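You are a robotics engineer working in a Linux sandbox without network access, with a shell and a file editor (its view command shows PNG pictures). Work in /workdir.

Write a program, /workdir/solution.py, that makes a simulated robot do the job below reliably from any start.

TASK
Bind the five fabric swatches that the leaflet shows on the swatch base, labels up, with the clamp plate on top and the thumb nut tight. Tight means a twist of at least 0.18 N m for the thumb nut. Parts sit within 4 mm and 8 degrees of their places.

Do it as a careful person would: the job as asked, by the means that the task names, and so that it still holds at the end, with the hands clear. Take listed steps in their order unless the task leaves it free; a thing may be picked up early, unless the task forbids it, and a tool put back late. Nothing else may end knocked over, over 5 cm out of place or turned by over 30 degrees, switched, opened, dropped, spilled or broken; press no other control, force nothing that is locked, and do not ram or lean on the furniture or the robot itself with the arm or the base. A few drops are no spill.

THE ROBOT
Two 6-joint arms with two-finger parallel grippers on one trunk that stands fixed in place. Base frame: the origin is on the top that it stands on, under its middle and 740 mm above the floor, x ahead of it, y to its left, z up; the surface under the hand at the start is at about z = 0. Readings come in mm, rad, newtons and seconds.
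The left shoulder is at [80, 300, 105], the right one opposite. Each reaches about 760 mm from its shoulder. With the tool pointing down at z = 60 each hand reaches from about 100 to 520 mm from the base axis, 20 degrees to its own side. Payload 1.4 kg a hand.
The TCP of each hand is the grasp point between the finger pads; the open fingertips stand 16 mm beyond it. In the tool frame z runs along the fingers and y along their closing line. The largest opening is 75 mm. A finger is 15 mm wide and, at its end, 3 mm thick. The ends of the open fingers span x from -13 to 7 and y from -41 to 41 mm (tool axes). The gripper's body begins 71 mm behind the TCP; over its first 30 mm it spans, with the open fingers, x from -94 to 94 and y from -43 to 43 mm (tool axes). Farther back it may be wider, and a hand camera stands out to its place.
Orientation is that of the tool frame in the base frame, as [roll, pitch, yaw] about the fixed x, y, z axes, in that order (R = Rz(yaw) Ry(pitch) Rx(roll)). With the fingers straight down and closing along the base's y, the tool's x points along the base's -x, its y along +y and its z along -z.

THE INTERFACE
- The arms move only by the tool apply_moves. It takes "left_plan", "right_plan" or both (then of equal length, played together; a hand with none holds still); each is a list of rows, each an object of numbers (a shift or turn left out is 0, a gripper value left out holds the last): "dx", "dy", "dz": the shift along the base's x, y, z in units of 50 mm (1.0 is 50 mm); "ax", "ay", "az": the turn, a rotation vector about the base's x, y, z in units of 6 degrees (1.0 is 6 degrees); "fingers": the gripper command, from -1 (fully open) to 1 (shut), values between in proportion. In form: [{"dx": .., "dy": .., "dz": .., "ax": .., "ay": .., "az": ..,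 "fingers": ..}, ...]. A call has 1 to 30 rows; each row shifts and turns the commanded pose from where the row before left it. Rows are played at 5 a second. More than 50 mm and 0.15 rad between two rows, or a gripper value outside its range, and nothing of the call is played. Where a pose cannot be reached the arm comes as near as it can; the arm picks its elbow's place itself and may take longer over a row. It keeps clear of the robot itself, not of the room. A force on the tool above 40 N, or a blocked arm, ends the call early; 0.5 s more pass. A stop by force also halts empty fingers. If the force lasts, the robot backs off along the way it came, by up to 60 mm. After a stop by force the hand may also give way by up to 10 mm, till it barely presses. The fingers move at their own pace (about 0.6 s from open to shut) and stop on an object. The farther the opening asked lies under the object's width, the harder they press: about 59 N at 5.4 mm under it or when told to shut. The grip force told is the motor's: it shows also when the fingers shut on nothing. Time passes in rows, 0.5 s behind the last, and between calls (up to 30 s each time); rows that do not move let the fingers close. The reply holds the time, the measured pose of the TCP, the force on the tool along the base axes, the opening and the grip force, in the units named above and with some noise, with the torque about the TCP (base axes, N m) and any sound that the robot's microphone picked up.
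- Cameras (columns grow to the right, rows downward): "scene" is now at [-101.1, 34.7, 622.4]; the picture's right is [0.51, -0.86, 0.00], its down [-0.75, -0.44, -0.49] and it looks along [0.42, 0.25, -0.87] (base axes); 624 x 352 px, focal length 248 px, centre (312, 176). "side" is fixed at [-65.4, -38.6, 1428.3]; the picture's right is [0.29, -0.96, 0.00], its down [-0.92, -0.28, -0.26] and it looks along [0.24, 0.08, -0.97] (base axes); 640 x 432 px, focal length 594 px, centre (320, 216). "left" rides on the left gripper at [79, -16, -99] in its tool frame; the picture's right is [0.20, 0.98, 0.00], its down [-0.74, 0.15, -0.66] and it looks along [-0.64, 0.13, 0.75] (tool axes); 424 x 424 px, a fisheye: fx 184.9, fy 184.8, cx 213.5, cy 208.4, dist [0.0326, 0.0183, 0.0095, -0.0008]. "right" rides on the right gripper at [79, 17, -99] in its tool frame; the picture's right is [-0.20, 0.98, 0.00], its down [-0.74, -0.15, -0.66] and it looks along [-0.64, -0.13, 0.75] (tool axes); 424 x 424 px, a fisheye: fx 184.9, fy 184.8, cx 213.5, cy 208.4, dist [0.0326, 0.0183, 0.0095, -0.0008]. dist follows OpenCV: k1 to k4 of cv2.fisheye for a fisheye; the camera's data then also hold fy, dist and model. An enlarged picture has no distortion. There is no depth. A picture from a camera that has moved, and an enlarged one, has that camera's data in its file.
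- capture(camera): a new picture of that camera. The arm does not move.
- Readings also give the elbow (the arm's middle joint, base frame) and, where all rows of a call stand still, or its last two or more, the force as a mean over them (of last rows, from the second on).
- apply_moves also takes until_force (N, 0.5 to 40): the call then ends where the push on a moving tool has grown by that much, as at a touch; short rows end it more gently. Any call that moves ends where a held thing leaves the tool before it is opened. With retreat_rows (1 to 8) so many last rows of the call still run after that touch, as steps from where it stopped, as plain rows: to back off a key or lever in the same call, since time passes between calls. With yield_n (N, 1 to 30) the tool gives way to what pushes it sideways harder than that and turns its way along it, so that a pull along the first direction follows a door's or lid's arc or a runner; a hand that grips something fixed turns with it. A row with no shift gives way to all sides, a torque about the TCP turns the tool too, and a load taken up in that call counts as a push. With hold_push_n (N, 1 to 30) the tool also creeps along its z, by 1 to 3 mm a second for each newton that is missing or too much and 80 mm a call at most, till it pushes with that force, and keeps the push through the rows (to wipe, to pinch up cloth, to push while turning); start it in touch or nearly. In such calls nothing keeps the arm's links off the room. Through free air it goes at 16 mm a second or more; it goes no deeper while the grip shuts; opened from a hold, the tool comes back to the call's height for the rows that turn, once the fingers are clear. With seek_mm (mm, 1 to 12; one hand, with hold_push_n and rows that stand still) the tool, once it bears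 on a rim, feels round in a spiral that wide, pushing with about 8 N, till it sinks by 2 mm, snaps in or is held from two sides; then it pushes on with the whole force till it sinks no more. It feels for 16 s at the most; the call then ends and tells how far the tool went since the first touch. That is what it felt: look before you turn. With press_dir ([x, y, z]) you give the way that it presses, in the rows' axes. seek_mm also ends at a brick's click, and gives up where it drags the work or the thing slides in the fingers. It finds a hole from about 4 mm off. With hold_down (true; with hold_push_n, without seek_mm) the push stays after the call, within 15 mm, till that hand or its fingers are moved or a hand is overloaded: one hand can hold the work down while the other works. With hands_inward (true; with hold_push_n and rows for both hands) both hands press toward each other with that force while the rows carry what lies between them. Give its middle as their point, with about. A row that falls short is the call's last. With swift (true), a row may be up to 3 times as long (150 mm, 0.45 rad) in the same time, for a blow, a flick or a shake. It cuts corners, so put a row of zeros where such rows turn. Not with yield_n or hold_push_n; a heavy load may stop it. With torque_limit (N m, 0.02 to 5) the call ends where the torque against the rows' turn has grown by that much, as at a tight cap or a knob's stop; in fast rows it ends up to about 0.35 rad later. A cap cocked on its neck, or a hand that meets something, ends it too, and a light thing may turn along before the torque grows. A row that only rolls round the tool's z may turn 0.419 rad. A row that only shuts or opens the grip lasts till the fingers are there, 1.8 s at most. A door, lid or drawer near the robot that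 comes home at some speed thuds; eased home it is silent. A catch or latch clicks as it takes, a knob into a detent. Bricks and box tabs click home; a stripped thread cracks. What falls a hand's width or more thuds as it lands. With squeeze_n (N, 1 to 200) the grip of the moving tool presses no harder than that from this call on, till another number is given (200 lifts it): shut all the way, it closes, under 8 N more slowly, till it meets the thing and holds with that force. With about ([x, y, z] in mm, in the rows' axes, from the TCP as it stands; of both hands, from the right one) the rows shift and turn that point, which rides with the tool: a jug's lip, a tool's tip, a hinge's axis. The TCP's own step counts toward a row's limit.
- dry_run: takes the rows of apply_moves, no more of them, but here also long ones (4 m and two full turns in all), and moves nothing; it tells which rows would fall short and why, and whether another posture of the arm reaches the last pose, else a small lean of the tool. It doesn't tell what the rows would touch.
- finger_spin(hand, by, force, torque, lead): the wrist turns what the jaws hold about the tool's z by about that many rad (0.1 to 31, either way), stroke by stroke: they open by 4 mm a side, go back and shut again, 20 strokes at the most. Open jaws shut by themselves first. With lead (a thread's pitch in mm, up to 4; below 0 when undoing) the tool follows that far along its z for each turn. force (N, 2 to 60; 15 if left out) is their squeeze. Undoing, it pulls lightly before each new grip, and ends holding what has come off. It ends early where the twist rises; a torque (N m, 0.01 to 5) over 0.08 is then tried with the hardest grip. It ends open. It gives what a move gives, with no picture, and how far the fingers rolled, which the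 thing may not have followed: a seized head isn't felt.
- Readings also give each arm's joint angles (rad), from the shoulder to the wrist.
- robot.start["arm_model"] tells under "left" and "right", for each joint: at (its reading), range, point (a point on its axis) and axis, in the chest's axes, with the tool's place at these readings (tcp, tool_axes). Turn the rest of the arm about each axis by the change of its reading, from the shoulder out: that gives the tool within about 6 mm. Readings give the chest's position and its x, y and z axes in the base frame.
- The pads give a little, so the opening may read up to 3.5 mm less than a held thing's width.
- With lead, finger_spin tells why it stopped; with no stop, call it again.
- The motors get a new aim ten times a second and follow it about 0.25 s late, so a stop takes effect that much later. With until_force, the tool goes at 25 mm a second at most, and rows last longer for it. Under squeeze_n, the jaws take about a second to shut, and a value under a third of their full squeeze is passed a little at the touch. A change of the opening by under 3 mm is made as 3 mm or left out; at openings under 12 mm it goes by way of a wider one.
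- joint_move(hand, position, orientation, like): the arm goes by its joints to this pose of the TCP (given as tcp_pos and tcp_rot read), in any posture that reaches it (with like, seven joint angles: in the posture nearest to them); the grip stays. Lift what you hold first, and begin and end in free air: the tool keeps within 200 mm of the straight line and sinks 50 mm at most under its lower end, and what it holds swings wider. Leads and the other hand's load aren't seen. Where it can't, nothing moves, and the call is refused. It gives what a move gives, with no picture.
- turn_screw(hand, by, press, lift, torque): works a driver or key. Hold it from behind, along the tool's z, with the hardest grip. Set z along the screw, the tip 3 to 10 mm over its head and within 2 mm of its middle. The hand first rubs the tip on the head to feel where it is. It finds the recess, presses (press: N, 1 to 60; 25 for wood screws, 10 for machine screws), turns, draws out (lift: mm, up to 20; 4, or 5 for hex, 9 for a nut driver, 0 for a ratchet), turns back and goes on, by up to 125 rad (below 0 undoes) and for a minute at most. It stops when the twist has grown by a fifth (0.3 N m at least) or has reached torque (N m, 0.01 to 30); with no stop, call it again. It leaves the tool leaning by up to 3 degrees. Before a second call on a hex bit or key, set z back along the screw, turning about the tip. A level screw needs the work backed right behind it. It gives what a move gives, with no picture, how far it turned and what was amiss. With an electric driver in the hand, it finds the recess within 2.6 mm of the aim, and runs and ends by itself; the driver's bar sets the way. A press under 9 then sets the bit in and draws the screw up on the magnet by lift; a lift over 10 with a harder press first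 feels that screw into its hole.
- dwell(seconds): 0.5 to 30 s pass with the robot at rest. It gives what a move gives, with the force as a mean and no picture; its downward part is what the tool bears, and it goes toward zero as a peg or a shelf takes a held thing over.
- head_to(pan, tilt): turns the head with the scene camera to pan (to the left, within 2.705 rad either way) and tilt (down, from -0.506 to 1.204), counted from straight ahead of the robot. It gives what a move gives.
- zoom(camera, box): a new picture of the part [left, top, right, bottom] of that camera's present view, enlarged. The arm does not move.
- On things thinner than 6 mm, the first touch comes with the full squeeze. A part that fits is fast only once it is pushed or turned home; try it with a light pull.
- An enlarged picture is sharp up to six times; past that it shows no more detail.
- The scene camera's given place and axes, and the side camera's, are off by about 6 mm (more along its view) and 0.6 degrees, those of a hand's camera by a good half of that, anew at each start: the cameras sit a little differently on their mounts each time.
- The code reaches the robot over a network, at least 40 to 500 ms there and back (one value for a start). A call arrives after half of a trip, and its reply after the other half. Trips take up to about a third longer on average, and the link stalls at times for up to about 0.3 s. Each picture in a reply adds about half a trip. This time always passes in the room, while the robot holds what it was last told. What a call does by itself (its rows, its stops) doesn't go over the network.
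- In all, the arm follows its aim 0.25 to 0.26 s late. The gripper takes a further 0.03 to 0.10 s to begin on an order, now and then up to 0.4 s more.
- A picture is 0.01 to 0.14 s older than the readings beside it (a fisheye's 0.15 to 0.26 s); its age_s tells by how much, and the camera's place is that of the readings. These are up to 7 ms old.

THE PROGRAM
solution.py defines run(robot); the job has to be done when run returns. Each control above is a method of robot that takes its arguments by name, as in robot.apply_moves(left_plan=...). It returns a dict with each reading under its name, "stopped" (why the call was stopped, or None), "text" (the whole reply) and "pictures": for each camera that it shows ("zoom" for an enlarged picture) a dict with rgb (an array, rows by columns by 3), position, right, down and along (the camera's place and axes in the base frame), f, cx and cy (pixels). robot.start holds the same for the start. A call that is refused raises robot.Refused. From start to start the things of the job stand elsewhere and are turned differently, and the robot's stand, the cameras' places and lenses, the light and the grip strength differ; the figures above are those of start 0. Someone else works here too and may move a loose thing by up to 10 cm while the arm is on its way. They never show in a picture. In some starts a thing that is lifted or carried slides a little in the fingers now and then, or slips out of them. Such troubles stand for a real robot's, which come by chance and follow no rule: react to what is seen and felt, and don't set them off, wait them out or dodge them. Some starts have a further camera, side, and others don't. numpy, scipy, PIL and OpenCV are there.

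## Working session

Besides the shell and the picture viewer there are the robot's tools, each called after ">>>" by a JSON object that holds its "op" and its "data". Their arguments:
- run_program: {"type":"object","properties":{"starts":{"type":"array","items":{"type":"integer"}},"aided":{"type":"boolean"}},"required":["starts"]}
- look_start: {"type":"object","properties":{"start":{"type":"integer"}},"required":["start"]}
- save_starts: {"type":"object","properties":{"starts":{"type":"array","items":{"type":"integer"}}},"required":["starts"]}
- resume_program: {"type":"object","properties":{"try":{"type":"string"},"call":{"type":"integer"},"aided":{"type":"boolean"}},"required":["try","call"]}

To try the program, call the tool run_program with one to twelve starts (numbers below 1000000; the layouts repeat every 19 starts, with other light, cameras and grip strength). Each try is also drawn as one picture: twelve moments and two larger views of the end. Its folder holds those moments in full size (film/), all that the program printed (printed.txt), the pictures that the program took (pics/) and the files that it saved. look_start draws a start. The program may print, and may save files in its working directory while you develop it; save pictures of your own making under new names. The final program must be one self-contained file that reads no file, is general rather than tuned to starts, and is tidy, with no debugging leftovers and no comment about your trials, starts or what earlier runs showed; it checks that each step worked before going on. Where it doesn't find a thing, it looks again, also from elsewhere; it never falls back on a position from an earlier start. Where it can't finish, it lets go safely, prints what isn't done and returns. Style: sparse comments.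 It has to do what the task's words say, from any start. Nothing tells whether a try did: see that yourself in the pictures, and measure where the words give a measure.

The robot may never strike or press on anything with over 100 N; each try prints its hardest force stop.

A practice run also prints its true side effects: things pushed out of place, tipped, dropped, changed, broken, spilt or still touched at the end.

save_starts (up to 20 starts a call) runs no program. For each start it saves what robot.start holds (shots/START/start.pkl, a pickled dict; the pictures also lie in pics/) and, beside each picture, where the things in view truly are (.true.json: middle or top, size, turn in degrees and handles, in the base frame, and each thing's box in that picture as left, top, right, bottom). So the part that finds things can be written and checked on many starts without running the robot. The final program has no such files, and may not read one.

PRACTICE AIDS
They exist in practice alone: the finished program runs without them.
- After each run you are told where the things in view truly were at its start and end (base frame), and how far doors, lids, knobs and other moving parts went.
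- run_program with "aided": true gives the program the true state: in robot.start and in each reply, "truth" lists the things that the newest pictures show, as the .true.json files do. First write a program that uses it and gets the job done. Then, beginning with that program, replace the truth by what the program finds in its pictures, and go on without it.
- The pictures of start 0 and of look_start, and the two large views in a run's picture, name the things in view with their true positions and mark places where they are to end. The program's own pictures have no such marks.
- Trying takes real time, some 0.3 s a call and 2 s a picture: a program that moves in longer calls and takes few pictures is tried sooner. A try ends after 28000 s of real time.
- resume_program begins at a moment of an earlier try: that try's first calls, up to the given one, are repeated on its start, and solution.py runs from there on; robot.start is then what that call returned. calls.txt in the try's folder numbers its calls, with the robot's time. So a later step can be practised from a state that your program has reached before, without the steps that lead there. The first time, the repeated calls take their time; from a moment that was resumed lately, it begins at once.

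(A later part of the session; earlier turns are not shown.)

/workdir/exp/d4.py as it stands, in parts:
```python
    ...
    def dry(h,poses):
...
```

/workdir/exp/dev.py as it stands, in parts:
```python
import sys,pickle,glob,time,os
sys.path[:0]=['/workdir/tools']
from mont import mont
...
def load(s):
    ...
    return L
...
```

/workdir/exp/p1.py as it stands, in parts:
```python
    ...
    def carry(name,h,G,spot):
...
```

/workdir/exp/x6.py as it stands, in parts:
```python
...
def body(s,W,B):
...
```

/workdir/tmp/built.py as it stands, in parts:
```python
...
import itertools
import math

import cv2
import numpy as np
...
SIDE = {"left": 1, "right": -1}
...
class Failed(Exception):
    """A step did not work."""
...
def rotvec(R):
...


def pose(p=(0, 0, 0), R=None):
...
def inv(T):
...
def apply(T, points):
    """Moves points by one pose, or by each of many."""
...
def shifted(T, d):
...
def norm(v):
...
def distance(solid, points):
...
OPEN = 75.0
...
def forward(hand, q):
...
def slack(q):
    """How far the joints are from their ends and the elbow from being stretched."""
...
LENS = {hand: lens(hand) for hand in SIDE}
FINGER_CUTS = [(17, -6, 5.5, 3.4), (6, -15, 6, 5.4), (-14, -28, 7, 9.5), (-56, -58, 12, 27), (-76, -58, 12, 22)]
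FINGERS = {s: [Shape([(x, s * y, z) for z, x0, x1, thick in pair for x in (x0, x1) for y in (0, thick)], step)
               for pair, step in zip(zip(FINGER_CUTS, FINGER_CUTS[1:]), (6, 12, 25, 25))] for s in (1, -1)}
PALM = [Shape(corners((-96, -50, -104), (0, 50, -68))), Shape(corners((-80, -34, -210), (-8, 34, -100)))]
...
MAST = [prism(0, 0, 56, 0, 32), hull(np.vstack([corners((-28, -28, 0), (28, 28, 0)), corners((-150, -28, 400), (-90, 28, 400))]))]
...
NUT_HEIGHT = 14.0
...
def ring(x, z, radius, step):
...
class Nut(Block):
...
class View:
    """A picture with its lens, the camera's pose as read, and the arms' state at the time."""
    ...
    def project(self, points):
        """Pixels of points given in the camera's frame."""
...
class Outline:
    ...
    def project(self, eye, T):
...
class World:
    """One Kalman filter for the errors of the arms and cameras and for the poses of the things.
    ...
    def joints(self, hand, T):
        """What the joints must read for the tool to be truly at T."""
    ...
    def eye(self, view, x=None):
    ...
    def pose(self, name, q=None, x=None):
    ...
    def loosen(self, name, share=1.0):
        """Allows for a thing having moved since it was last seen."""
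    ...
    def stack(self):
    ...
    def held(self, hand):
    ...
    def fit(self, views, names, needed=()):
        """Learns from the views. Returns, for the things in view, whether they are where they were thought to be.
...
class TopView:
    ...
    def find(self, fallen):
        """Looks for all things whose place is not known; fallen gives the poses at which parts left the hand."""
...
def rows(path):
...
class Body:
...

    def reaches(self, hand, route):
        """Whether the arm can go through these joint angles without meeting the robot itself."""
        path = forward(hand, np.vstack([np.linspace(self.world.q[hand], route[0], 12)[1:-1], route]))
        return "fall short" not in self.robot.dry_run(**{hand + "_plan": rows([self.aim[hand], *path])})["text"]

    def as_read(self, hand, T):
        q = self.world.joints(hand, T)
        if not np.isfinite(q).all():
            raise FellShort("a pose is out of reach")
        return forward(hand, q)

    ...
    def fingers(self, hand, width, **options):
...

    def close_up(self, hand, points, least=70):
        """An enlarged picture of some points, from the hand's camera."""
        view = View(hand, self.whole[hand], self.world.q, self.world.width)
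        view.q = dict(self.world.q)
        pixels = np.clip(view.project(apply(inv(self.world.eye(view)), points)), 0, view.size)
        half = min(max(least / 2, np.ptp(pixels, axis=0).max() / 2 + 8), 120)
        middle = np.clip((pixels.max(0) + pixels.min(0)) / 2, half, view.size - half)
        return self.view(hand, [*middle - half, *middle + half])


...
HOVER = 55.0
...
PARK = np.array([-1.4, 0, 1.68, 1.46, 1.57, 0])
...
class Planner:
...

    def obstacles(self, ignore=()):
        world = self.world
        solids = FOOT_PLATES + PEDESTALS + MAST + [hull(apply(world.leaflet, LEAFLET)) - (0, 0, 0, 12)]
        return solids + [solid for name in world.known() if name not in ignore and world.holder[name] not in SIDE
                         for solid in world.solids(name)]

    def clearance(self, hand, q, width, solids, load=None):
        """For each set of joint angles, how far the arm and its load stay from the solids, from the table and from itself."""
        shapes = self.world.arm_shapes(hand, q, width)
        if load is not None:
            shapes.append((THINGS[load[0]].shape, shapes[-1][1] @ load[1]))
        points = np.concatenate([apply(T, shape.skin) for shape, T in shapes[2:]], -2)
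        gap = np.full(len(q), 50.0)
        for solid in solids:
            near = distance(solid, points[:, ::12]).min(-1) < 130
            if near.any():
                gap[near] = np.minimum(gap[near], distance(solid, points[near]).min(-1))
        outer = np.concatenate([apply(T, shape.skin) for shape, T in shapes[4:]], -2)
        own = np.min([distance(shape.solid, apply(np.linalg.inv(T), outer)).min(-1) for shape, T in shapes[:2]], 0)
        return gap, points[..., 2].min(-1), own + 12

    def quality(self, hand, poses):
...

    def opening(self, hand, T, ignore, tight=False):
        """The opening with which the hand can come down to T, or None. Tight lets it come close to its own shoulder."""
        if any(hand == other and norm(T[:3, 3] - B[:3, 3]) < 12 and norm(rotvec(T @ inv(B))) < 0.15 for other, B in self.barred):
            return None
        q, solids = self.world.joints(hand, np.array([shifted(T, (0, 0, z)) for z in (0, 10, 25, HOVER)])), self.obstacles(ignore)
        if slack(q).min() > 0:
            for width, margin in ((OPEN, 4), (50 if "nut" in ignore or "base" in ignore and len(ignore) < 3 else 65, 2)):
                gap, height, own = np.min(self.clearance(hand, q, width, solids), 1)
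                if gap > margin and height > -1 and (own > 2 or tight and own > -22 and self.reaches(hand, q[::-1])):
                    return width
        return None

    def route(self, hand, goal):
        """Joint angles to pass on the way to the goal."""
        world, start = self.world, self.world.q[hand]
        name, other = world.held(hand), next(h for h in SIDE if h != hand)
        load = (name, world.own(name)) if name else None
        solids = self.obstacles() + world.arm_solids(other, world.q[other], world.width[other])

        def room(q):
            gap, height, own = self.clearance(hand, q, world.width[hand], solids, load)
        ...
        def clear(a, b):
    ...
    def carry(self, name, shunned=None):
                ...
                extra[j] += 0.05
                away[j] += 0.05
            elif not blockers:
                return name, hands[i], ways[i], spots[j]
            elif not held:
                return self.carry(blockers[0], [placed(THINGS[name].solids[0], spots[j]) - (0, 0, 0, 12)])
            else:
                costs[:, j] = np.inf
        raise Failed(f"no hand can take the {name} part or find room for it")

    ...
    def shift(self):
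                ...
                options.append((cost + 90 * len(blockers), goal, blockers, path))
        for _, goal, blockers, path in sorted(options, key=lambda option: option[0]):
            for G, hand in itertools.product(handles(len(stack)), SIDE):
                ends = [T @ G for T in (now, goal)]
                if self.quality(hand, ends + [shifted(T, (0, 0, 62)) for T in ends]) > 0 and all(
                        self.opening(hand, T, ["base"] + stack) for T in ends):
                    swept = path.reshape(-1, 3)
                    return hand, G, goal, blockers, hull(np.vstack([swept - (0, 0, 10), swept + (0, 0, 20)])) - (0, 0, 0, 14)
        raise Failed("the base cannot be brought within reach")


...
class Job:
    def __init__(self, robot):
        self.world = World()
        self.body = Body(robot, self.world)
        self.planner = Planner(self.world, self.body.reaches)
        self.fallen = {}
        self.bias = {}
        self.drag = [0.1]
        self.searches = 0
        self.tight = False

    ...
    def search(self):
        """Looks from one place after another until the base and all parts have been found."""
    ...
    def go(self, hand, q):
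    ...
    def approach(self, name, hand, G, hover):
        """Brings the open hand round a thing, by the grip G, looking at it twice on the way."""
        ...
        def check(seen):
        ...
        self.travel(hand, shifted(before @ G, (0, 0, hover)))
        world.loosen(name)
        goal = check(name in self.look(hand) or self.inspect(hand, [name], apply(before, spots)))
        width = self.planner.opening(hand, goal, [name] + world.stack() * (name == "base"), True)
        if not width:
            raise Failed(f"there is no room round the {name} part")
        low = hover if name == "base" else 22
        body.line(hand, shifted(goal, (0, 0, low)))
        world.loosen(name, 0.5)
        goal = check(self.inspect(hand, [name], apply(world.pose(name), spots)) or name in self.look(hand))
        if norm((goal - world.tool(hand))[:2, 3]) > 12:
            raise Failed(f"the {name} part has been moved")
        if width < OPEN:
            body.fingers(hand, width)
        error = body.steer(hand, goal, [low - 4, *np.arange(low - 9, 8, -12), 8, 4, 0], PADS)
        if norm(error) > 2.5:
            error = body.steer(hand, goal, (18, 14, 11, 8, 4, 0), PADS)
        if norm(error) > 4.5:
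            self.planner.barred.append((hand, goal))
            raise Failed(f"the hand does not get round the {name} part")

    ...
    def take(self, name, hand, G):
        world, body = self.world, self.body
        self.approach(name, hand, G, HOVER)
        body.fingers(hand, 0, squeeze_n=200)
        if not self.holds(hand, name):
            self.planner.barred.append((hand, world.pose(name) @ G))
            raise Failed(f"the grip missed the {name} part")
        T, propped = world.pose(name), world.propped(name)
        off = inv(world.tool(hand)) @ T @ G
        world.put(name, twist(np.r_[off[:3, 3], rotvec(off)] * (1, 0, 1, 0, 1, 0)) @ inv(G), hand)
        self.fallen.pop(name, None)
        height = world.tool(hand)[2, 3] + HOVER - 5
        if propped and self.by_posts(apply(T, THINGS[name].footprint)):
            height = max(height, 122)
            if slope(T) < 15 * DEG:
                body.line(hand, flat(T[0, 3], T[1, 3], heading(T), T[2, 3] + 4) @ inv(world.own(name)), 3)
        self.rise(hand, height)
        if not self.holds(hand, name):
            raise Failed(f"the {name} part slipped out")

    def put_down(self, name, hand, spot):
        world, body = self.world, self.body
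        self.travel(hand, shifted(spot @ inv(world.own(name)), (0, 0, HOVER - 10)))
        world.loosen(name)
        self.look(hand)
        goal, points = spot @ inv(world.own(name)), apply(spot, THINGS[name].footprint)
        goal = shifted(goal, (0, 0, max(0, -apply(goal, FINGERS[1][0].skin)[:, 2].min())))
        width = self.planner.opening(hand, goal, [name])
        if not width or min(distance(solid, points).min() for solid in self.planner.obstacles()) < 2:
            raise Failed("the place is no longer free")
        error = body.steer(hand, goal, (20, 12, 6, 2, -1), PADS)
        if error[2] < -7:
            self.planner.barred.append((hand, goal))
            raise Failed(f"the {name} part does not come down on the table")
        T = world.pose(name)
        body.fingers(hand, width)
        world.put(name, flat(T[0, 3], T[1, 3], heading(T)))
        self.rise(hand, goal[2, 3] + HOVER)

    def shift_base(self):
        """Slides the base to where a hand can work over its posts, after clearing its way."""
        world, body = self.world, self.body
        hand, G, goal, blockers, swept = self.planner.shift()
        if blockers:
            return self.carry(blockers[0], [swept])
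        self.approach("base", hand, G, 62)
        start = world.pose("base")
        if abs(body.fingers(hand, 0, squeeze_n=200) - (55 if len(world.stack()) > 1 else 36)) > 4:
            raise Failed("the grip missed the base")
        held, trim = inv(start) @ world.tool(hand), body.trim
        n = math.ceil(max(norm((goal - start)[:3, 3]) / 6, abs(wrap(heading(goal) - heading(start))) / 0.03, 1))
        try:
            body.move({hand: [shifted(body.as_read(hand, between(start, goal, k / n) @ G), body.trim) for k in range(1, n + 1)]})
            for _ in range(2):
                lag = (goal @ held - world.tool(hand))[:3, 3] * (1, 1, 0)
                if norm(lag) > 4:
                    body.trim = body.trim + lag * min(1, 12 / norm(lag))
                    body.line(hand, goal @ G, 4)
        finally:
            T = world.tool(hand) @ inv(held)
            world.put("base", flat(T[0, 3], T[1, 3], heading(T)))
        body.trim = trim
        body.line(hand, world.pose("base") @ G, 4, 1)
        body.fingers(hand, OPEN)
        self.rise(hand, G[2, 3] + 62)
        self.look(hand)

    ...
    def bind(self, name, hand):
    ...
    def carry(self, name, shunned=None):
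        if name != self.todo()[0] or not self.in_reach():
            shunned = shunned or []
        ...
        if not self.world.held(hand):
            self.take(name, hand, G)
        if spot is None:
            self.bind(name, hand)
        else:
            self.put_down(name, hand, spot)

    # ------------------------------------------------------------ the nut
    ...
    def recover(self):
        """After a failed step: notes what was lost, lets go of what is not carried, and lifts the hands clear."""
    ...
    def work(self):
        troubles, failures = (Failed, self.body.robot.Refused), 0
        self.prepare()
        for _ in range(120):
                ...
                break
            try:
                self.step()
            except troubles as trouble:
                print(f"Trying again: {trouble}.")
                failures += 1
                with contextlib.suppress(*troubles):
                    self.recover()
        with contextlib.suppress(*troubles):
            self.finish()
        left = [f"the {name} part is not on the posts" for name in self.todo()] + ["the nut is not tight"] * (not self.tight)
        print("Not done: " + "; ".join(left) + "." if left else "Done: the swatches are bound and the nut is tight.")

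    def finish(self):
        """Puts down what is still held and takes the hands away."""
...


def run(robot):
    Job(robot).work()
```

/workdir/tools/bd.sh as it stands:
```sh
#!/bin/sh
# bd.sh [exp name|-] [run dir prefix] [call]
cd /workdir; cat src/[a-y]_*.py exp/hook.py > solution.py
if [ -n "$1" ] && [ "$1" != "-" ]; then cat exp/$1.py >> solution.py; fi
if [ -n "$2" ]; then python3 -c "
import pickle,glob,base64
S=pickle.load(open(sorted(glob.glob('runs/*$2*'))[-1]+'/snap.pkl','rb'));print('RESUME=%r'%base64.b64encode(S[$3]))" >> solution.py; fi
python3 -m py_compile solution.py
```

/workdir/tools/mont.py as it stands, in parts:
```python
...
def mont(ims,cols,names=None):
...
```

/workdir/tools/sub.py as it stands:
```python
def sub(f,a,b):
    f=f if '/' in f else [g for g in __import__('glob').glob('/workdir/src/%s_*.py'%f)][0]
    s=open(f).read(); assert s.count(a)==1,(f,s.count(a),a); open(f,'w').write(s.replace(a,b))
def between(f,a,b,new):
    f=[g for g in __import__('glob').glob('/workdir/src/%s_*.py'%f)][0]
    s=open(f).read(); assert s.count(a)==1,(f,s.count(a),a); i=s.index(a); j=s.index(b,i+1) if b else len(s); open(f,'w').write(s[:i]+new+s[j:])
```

>>> {"op": "run_program", "data": {"starts": [0]}}

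```text
start 0: the program ran to its end; ended at 4 s after 4 calls; force stops 0; side effects: none; picture: runs/032_start0/film.png
truly, at the start (base frame, mm): swatch base middle [400.0, 224.0, 44.0], turned -89.0 degrees; blue swatch middle [400.0, -116.0, 5.0], turned -95.0 degrees; green swatch middle [366.0, 333.0, 5.0], turned 92.0 degrees; orange swatch middle [348.0, 511.0, 5.0], turned -89.0 degrees; brown swatch middle [304.0, 94.0, 5.0], turned 64.0 degrees; cream swatch middle [372.0, 436.0, 5.0], turned 86.0 degrees; clamp plate middle [200.0, -188.0, 5.0], turned -13.0 degrees; thumb nut middle [90.0, 135.0, 7.0], turned 74.0 degrees; pink catalogue middle [404.0, -355.0, 9.0], turned -93.0 degrees; leaflet middle [650.0, 277.0, 133.0], turned -90.0 degrees; purple swatch middle [354.0, -20.0, 5.0], turned 90.0 degrees; grey swatch middle [354.0, 600.0, 5.0], turned 90.0 degrees
truly, at the end (base frame, mm): swatch base middle [400.0, 224.0, 44.0], turned -89.0 degrees; blue swatch middle [400.0, -116.0, 5.0], turned -95.0 degrees; green swatch middle [366.0, 333.0, 5.0], turned 92.0 degrees; orange swatch middle [348.0, 511.0, 5.0], turned -89.0 degrees; brown swatch middle [304.0, 94.0, 5.0], turned 64.0 degrees; cream swatch middle [372.0, 436.0, 5.0], turned 86.0 degrees; clamp plate middle [200.0, -188.0, 5.0], turned -13.0 degrees; thumb nut middle [90.0, 135.0, 7.0], turned 74.0 degrees; purple swatch middle [354.0, -20.0, 5.0], turned 90.0 degrees; leaflet middle [650.0, 277.0, 133.0], turned -90.0 degrees; grey swatch middle [354.0, 600.0, 5.0], turned 90.0 degrees; pink catalogue middle [404.0, -355.0, 9.0], turned -93.0 degrees
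{'stopped': None, 'text': 'left hand would fall short: row 2, 3, 4, 5, 6 (row 2: the arm would meet the other arm; short by 45.0 mm and 0.0 rad; another posture of the arm reaches the last pose)', 'left hand would fall short': 'row 2, 3, 4, 5, 6 (row 2: the arm would meet the other arm; short by 45.0 mm and 0.0 rad; another posture of the arm reaches the last pose)'}
{'stopped': None, 'text': "right hand would fall short: row 2, 3, 8 (row 2: the arm would meet the robot's body; short by 67.0 mm and 0.0 rad; no clear posture reaches the last pose from here)", 'right hand would fall short': "row 2, 3, 8 (row 2: the arm would meet the robot's body; short by 67.0 mm and 0.0 rad; no clear posture reaches the last pose from here)"}
{'stopped': None, 'text': "right hand would fall short: row 8 (row 8: the arm would meet the robot's body; short by 22.0 mm and 0.0 rad; no clear posture reaches the last pose from here)", 'right hand would fall short': "row 8 (row 8: the arm would meet the robot's body; short by 22.0 mm and 0.0 rad; no clear posture reaches the last pose from here)"}
END 0 calls 4 pecks 0 0 real 2
```

```bash
cd /workdir; python3 - <<'E'
import pickle,glob,re
D=sum([pickle.load(open(f,'rb')) for f in glob.glob('/workdir/runs/030*/dry.pkl')],[])
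import collections
print(collections.Counter(t[t.find('row'):t.find('(')] for h,q,t in D).most_common(40))
E
cat > tmp/ed.py <<'E'
import sys;sys.path.insert(0,'/workdir/tools')
from sub import *
sub('a',"import math\n","import math\nimport re\n")
sub('a',"FINGER_CUTS = [(17, -6, 5.5, 3.4), (6, -15, 6, 5.4), (-14, -28, 7, 9.5), (-56, -58, 12, 27), (-76, -58, 12, 22)]",
"FINGER_CUTS = [(17, -6, 5.5, 3.4), (6, -15, 6, 5.4), (-14, -28, 7, 9.5), (-40, -54, 10, 20), (-55, -97, 12, 27), (-76, -97, 12, 22)]")
sub('a',"(6, 12, 25, 25))]","(6, 12, 18, 25, 25))]")
between('e',"    def reaches(","    def as_read(",'''    def reaches(self, hand, stops):
        """Whether the arm can take all these joint angles without meeting the robot's body."""
        lead = np.linspace(self.world.q[hand], stops[0], 7)[1:]
        text = self.robot.dry_run(**{hand + "_plan": rows([self.aim[hand], *forward(hand, np.vstack([lead, stops]))])})["text"]
        short = re.search(r"(\\d+) \\(row \\d+: (.*)", text)
        return not short or int(short[1]) <= len(lead) or "other arm" in short[2]

''')
sub('f','''        own = np.min([distance(shape.solid, apply(np.linalg.inv(T), outer)).min(-1) for shape, T in shapes[:2]], 0)
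        return gap, points[..., 2].min(-1), own + 12
''','''        own = [distance(shape.solid, apply(np.linalg.inv(T), outer)).min(-1) for shape, T in shapes[:2]]
        return gap, points[..., 2].min(-1), np.min(own + [distance(solid, points).min(-1) - 12 for solid in MAST], 0)
''')
sub('f',"from the table and from itself.","from the table and from the robot.")
between('f',"    def opening(","    def route(",'''    def opening(self, hand, T, ignore, tight=False):
        """The opening with which the hand can come down to T, or None. Tight leaves no room to spare by the robot's body."""
        if any(hand == other and norm(T[:3, 3] - B[:3, 3]) < 12 and norm(rotvec(T @ inv(B))) < 0.15 for other, B in self.barred):
            return None
        stops = [(0, 0, z) for z in (HOVER, 25, 10, 0)] + ([] if tight else [(5, 0, -3), (0, 5, -3), (-5, 0, -3), (0, -5, -3)])
        q, solids = self.world.joints(hand, np.array([shifted(T, stop) for stop in stops])), self.obstacles(ignore)
        if slack(q[:4]).min() > 0 and np.isfinite(q).all():
            for width, margin in ((OPEN, 4), (50 if "nut" in ignore or "base" in ignore and len(ignore) < 3 else 65, 2)):
                gap, height, own = np.min(self.clearance(hand, q[:4], width, solids), 1)
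                if gap > margin and height > -1:
                    return width if own > 30 or own > (-36 if tight else -15) and self.reaches(hand, q) else None
        return None

''')
sub('f','''        raise Failed(f"no hand can take the {name}''','''        self.barred.clear()
        raise Failed(f"no hand can take the {name}''')
sub('f','''        raise Failed("the base cannot be''','''        self.barred.clear()
        raise Failed("the base cannot be''')
sub('f','''    def obstacles(self''','''    @contextlib.contextmanager
    def trying(self, hand, T):
        """Bars a pose of the tool from later plans if the work there fails."""
        try:
            yield
        except Failed:
            self.barred.append((hand, T))
            raise

    def obstacles(self''')
sub('g','''            self.planner.barred.append((hand, goal))
            raise Failed(f"the hand does''','''            raise Failed(f"the hand does''')
sub('g','''            self.planner.barred.append((hand, world.pose(name) @ G))
''','')
sub('g','''            self.planner.barred.append((hand, goal))
''','')
sub('g','''        self.approach("base", hand, G, 62)
        start = world.pose("base")
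        if abs(body.fingers(hand, 0, squeeze_n=200) - (55 if len(world.stack()) > 1 else 36)) > 4:
            raise Failed("the grip missed the base")
''','''        with self.planner.trying(hand, world.pose("base") @ G):
            self.approach("base", hand, G, 62)
            if abs(body.fingers(hand, 0, squeeze_n=200) - (55 if len(world.stack()) > 1 else 36)) > 4:
                raise Failed("the grip missed the base")
        start = world.pose("base")
''')
sub('g','''            self.take(name, hand, G)
        if spot is None:
            self.bind(name, hand)
        else:
            self.put_down(name, hand, spot)
''','''            with self.planner.trying(hand, self.world.pose(name) @ G):
                self.take(name, hand, G)
        if spot is None:
            return self.bind(name, hand)
        with self.planner.trying(hand, spot @ G):
            self.put_down(name, hand, spot)
''')
sub('g',"self.planner.opening(hand, goal, [name])","self.planner.opening(hand, goal, [name], True)")
sub('g','''        troubles, failures = (Failed, self.body.robot.Refused), 0
''','''        failures = 0
''')
sub('g',"            except troubles as trouble:","            except self.troubles as trouble:")
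sub('g','''                with contextlib.suppress(*troubles):
                    self.recover()
        with contextlib.suppress(*troubles):
            self.finish()
''','''                with contextlib.suppress(*self.troubles):
                    self.recover()
        for hand in SIDE:
            self.retire(hand)
''')
between('g',"    def finish(","\n\ndef run(",'''    def retire(self, hand):
        """Puts down what the hand still holds and takes it away."""
        for _ in range(4):
            with contextlib.suppress(*self.troubles):
                self.recover()
                if self.world.held(hand):
                    self.carry(self.world.held(hand), [])
                return self.go(hand, PARK)
''')
sub('g','''        self.fallen = {}
''','''        self.troubles = Failed, robot.Refused
        self.fallen = {}
''')
E
python3 tmp/ed.py; cd exp; (OMP_NUM_THREADS=1 python3 p1.py 'range(0,10)' > P2a.txt &  OMP_NUM_THREADS=1 python3 p1.py 'range(10,19)' > P2b.txt; wait); cat P2a.txt P2b.txt | cut -c1-60 ; grep -h FAIL P2?.txt; grep -h "^9 " P2a.txt; cut -d' ' -f1-3 P1.txt | tr '\n' ';'
```

```text
[('row is in reac', 1010), ('row 9, 10, 11 ', 236), ('row 3, 4, 5, 6, 7, 8, 9, 10, 11 ', 203), ('row 11 ', 197), ('row 10, 11 ', 169), ('row 8, 9, 10, 11 ', 144), ('row 4, 5, 6, 7, 8, 9, 10, 11 ', 34), ('row 7, 8, 9, 10, 11 ', 32), ('row 6, 7, 8, 9, 10, 11 ', 28), ('row 5, 6, 7, 8, 9, 10, 11 ', 26), ('row 3, 4, 5, 8, 9, 10, 11 ', 5), ('row 3, 4, 8, 9, 10, 11 ', 2), ('row 3, 4, 9, 10, 11 ', 2), ('row 3, 4, 5, 6, 7 ', 1), ('row 3, 4, 5, 6, 7, 11 ', 1), ('row 3, 4, 5, 6, 8, 9, 10, 11 ', 1), ('row 3, 4, 5, 9, 10, 11 ', 1), ('row 3, 4, 5, 10, 11 ', 1), ('row 3, 4, 5, 6, 7, 8, 11 ', 1), ('row 7, 8, 9, 10 ', 1), ('row 3, 4, 5, 6, 11 ', 1), ('row 3, 4, 5, 6, 10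, 11 ', 1), ('row 7 ', 1), ('row 3, 4, 5, 6, 7, 8, 10, 11 ', 1), ('row 3, 5, 6, 7, 8, 9, 10, 11 ', 1)]
0 11 19s BASE:l(x15 y-90 t0) -72 0 0 bl:r(x128 y180 t0) >(19
1 12 24s BASE:l(x15 y-90 t0) -84 0 0 bl:r(x45 y180 t0) >(199
2 8 21s BASE:l(x15 y90 t-24) -120 12 0 bl:r(x19 y180 t-24) g
3 9 19s BASE:l(x15 y90 t-24) -120 0 0 bl:r(x19 y180 t-24) gr
4 9 16s bl:r(x15 y180 t0) >(199,-31,-148) ~~ bl:l(x17 y180 t
5 11 21s bl:r(x170 y180 t0) >(359,80,-167) ~~ bl:l(x17 y180 
6 10 25s bl:r(x170 y180 t0) ~~ >(217,-151,165) ~~ bl:l(x19 y
7 7 13s BASE:l(x15 y90 t-24) -132 36 18 bl:r(x17 y180 t-12) 
8 11 17s BASE:l(x15 y90 t0) -48 0 0 bl:r(x-5 y180 t0) >(179,
9 10 19s BASE:r(x15 y90 t0) -48 0 0 bl:r(x17 y180 t-12) ~ gr
10 12 28s BASE:l(x15 y90 t0) -48 0 0 bl:r(x-2 y180 t-12) >(2
11 10 29s BASE:l(x15 y90 t-12) -84 -12 0 bl:r(x172 y180 t-12
12 11 19s BASE:l(x15 y90 t0) -48 0 0 bl:r(x15 y0 t0) >(159,-
13 10 18s BASE:l(x15 y90 t-12) -60 0 0 bl:r(x86 y180 t0) >(2
14 10 28s BASE:l(x15 y90 t-12) -60 24 0 bl:r(x172 y0 t12) ~~
15 10 15s BASE:l(x15 y90 t0) -24 0 0 bl:r(x128 y180 t0) >(22
16 9 14s BASE:r(x15 y-90 t-12) -60 -36 -9 bl:r(x17 y180 t-12
17 7 9s ~ bl:r(x12 y0 t-12) ~ gr:r(x12 y0 t-12) ~ or:l(x12 y
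18 11 21s bl:r(x-5 y0 t0) ~ >(139,-16,118) ~ bl:l(x17 y180 t
9 10 19s BASE:r(x15 y90 t0) -48 0 0 bl:r(x17 y180 t-12) ~ gr:r(x17 y180 t-12) ~ or:l(x15 y180 t0) >(268,27,168) ~ or:r(x17 y180 t-12) ~~ ~~ br:r(x17 y180 t-12) ~ cr:r(x19 y180 t-24) ~ ~ pl:r(x-11 y0 t-35) >(201,-364,-79) ~ pl:r(x12 y0 t-12) ~~ nu:r(x1 y-80 t33) >(206,-363,165) ~~ nu:r(x0 y59 t0)
{'left': [0.05321, 0.00967,;
```

```bash
cd /workdir/exp; cat > n3.py <<'E'
from dev import *
import zlib
def cases(runs=('025','029','028')):
    out=[]
    for r in runs:
      for f in sorted(glob.glob('/workdir/runs/%s_*/raw.pkl'%r)):
        for call,v,names,needed,w in pickle.load(open(f,'rb')):
            if 'nut' in needed: out.append((f.split('/')[-2],call,v,names,needed,w))
    return out
def mk(c):
    V=View.__new__(View);V.__dict__.update(c[2]);V.smooth=cv2.GaussianBlur(V.rgb.astype(np.float32),(0,0),0.7);V.tensor=None
    W=World();W.__dict__.update(pickle.loads(zlib.decompress(c[5])));return W,V
if __name__=='__main__':
    C=cases();C=[c for c in C if pickle.loads(zlib.decompress(c[5]))['holder']['nut']!='base' and not('53' in c[0] and (c[1]>430 or c[1]==415))];pickle.dump(C,open('/workdir/tmp/nutcases.pkl','wb'));print(len(C))
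    tiles=[]
    for c in C[::2][:24]:
        W,V=mk(c);p=V.project(apply(inv(W.eye(V))@W.pose('nut'),[(0,0,9),(13,0,9),(0,13,9)]));r=1.45*norm(p[1:]-p[0]).max()
        M=np.array([[1,0,r-p[0,0]],[0,1,r-p[0,1]]])*100/r;tiles.append(cv2.warpAffine(V.rgb[:,:,::-1],M,(200,200)))
    cv2.imwrite('/workdir/tmp/a.png',mont(tiles,8,['']*24))
E
OMP_NUM_THREADS=1 python3 n3.py
```

```text
48
```

View /workdir/tmp/a.png

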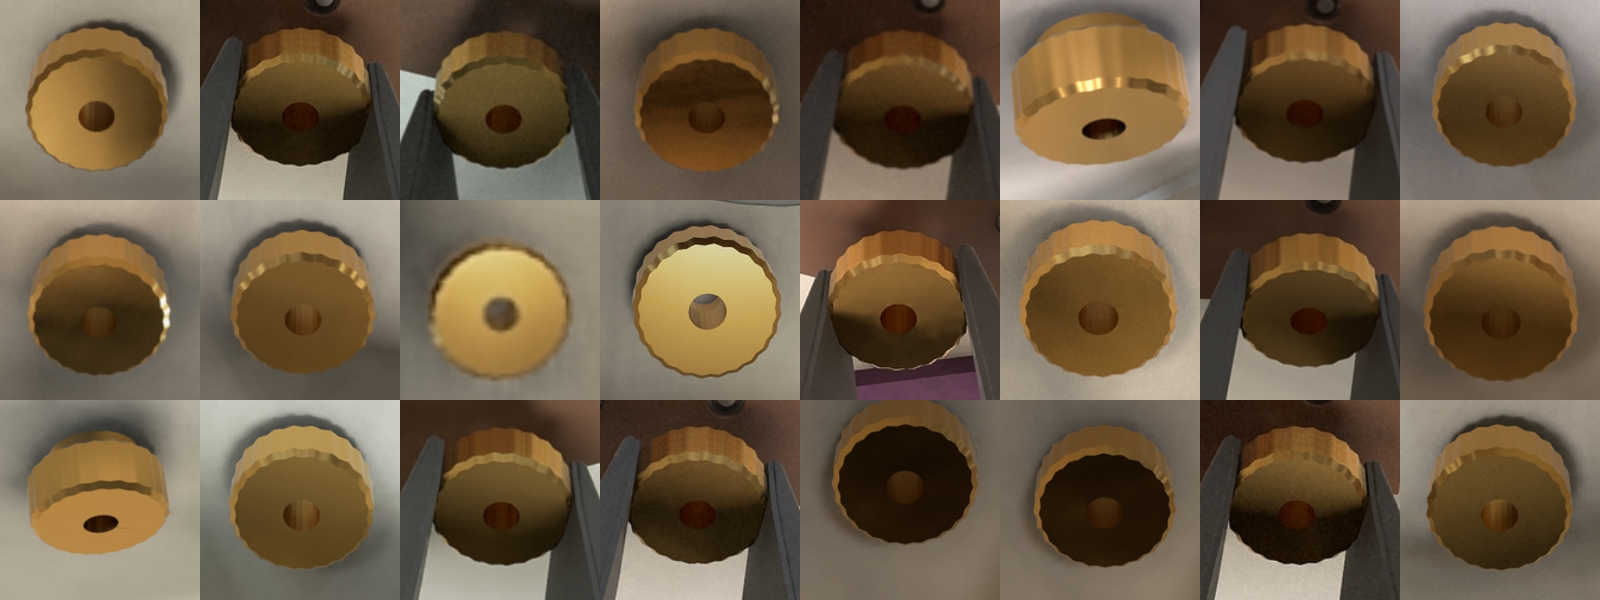

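```bash
cd /workdir/exp; cat > n4.py <<'E'
from n3 import *
import dev
C=pickle.load(open('/workdir/tmp/nutcases.pkl','rb'));C=[c for c in C if pickle.loads(zlib.decompress(c[5]))['holder']['nut'] is None]
old=Nut.edges
def new(self,eye,pixel):
    out=old(self,eye,pixel)
    p,w,s=ring(0,NUT_HEIGHT,R,max(1.5,4*pixel));f=(p[:,:2]*(eye[:2]-p[:,:2])).sum(1)>0
    return out+([(p[f],w[f],s[f])] if f.any() and pixel<.9 else [])
rng=np.random.default_rng(0)
for var,R,loose in eval(sys.argv[1]):
    Nut.edges=new if var else old;res=[];base=[]
    for c in C:
        W,V=mk(c);W.loosen('nut',1.);ok=W.fit([V],['nut'],['nut']).get('nut');ref=(inv(W.eye(V))@W.pose('nut'));base.append(bool(ok))
        if not ok: print('  bad',c[0],c[1]);continue
        for k in range(5):
            W,V=mk(c);T=W.eye(V)@ref;a=rng.uniform(0,7);W.nominal['nut']=shifted(W.nominal['nut'],(T-W.pose('nut'))[:3,3]*(1,1,0)+(4.5*math.cos(a),4.5*math.sin(a),0));W.loosen('nut',loose)
            ok=W.fit([V],['nut'],['nut']).get('nut');d=(inv(W.eye(V))@W.pose('nut')-ref)[:3,3];res.append((bool(ok),norm(d)))
    r=np.array(res);print(var,R,loose,len(C),sum(base),'ok %.2f wrong %.2f'%(r[:,0].mean(),((r[:,0]>0)&(r[:,1]>1.5)).mean()),flush=True)
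E
(OMP_NUM_THREADS=1 python3 n4.py '[(0,0,0),(0,0,.6),(0,0,1.)]' & OMP_NUM_THREADS=1 python3 n4.py '[(1,11.9,0),(1,11.9,.6),(1,11.9,1.)]'; wait)
```

```text
  bad 025_start44 348
  bad 025_start48 483
  bad 029_start62 423
  bad 029_start62 460
  bad 029_start62 462
  bad 028_start47 472
1 11.9 0 34 28 ok 0.97 wrong 0.04
  bad 025_start48 459
  bad 025_start48 483
  bad 029_start62 423
  bad 029_start62 442
0 0 0 34 30 ok 0.93 wrong 0.01
  bad 025_start44 348
  bad 025_start48 483
  bad 029_start62 423
  bad 029_start62 460
  bad 029_start62 462
  bad 028_start47 472
1 11.9 0.6 34 28 ok 0.96 wrong 0.00
  bad 025_start48 459
  bad 025_start48 483
  bad 029_start62 423
  bad 029_start62 442
0 0 0.6 34 30 ok 0.91 wrong 0.01
  bad 025_start44 348
  bad 025_start48 483
  bad 029_start62 423
  bad 029_start62 460
  bad 029_start62 462
  bad 028_start47 472
1 11.9 1.0 34 28 ok 0.97 wrong 0.01
  bad 025_start48 459
  bad 025_start48 483
  bad 029_start62 423
  bad 029_start62 442
0 0 1.0 34 30 ok 0.93 wrong 0.01
```

```bash
cd /workdir/exp; python3 - <<'E'
s=open('n4.py').read()
s=s.replace("rng=np.random","""_mk=mk
def mk(c):
    W,V=_mk(c)
    if V.focal[0]>700:
        k=K;V.rgb=cv2.resize(V.rgb,None,fx=k,fy=k,interpolation=cv2.INTER_AREA);V.focal=V.focal*k;V.centre=(V.centre+.5)*k-.5;V.size=np.array(V.rgb.shape[1::-1]);V.smooth=cv2.GaussianBlur(V.rgb.astype(np.float32),(0,0),0.7)
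    return W,V
rng=np.random""").replace("for var,R,loose in","for var,R,loose,K in").replace("print(var,R,loose,","print(var,R,loose,K,")
open('n4.py','w').write(s)
E
(OMP_NUM_THREADS=1 python3 n4.py '[(0,0,.0,.5),(0,0,.6,.5),(0,0,.6,.375)]' & OMP_NUM_THREADS=1 python3 n4.py '[(1,11.9,0,.5),(1,11.9,.6,.5),(1,11.9,.6,.375)]'; wait)
```

```text
1 11.9 0 0.5 34 34 ok 1.00 wrong 0.01
0 0 0.0 0.5 34 34 ok 1.00 wrong 0.01
1 11.9 0.6 0.5 34 34 ok 1.00 wrong 0.00
0 0 0.6 0.5 34 34 ok 1.00 wrong 0.00
  bad 029_start53 422
0 0 0.6 0.375 34 33 ok 1.00 wrong 0.01
1 11.9 0.6 0.375 34 34 ok 1.00 wrong 0.02
```

```bash
cd /workdir; cat > tmp/ed.py <<'E'
import sys;sys.path.insert(0,'/workdir/tools')
from sub import *
sub('e',"def close_up(self, hand, points, least=70):","def close_up(self, hand, points):")
sub('e',"half = min(max(least / 2, np.ptp(pixels, axis=0).max() / 2 + 8), 120)","half = np.clip(np.ptp(pixels, axis=0).max() / 2 + 8, 65, 120)")
sub('g','''        world.loosen(name, 0.5)
        goal = check(self.inspect''','''        world.loosen(name, 0.7)
        goal = check(self.inspect''')
sub('g','''                print(f"Trying again: {trouble}.")
''','''                print(f"Trying again: {trouble}.")
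''')
E
python3 tmp/ed.py; for d in runs/0[12]*; do [ -f $d/events.txt ] && grep -B3 -A4 "STOP.*left the tool" $d/events.txt | grep -E "STOP|lose" | sed "s|^|$(basename $d) |" | cut -c1-70; done; grep -l "has been moved" runs/02[59]*/events.txt | wc -l; tools/bd.sh
```

```text
016_start23   50   95.3   STOP stopped in row 6 (left hand): the held 
018_start22  898 1227.3  STOP stopped in row 25 (left hand): the held 
029_start53  432  583.7  STOP stopped in row 9 (left hand): the held t
029_start53  433  584.9  lose nut
029_start58  325  429.2  STOP stopped in row 5 (left hand): the held t
029_start58  326  430.5  lose brown
029_start61  181  246.4  STOP stopped in row 7 (left hand): the held t
029_start61  182  247.6  lose brown
4
```

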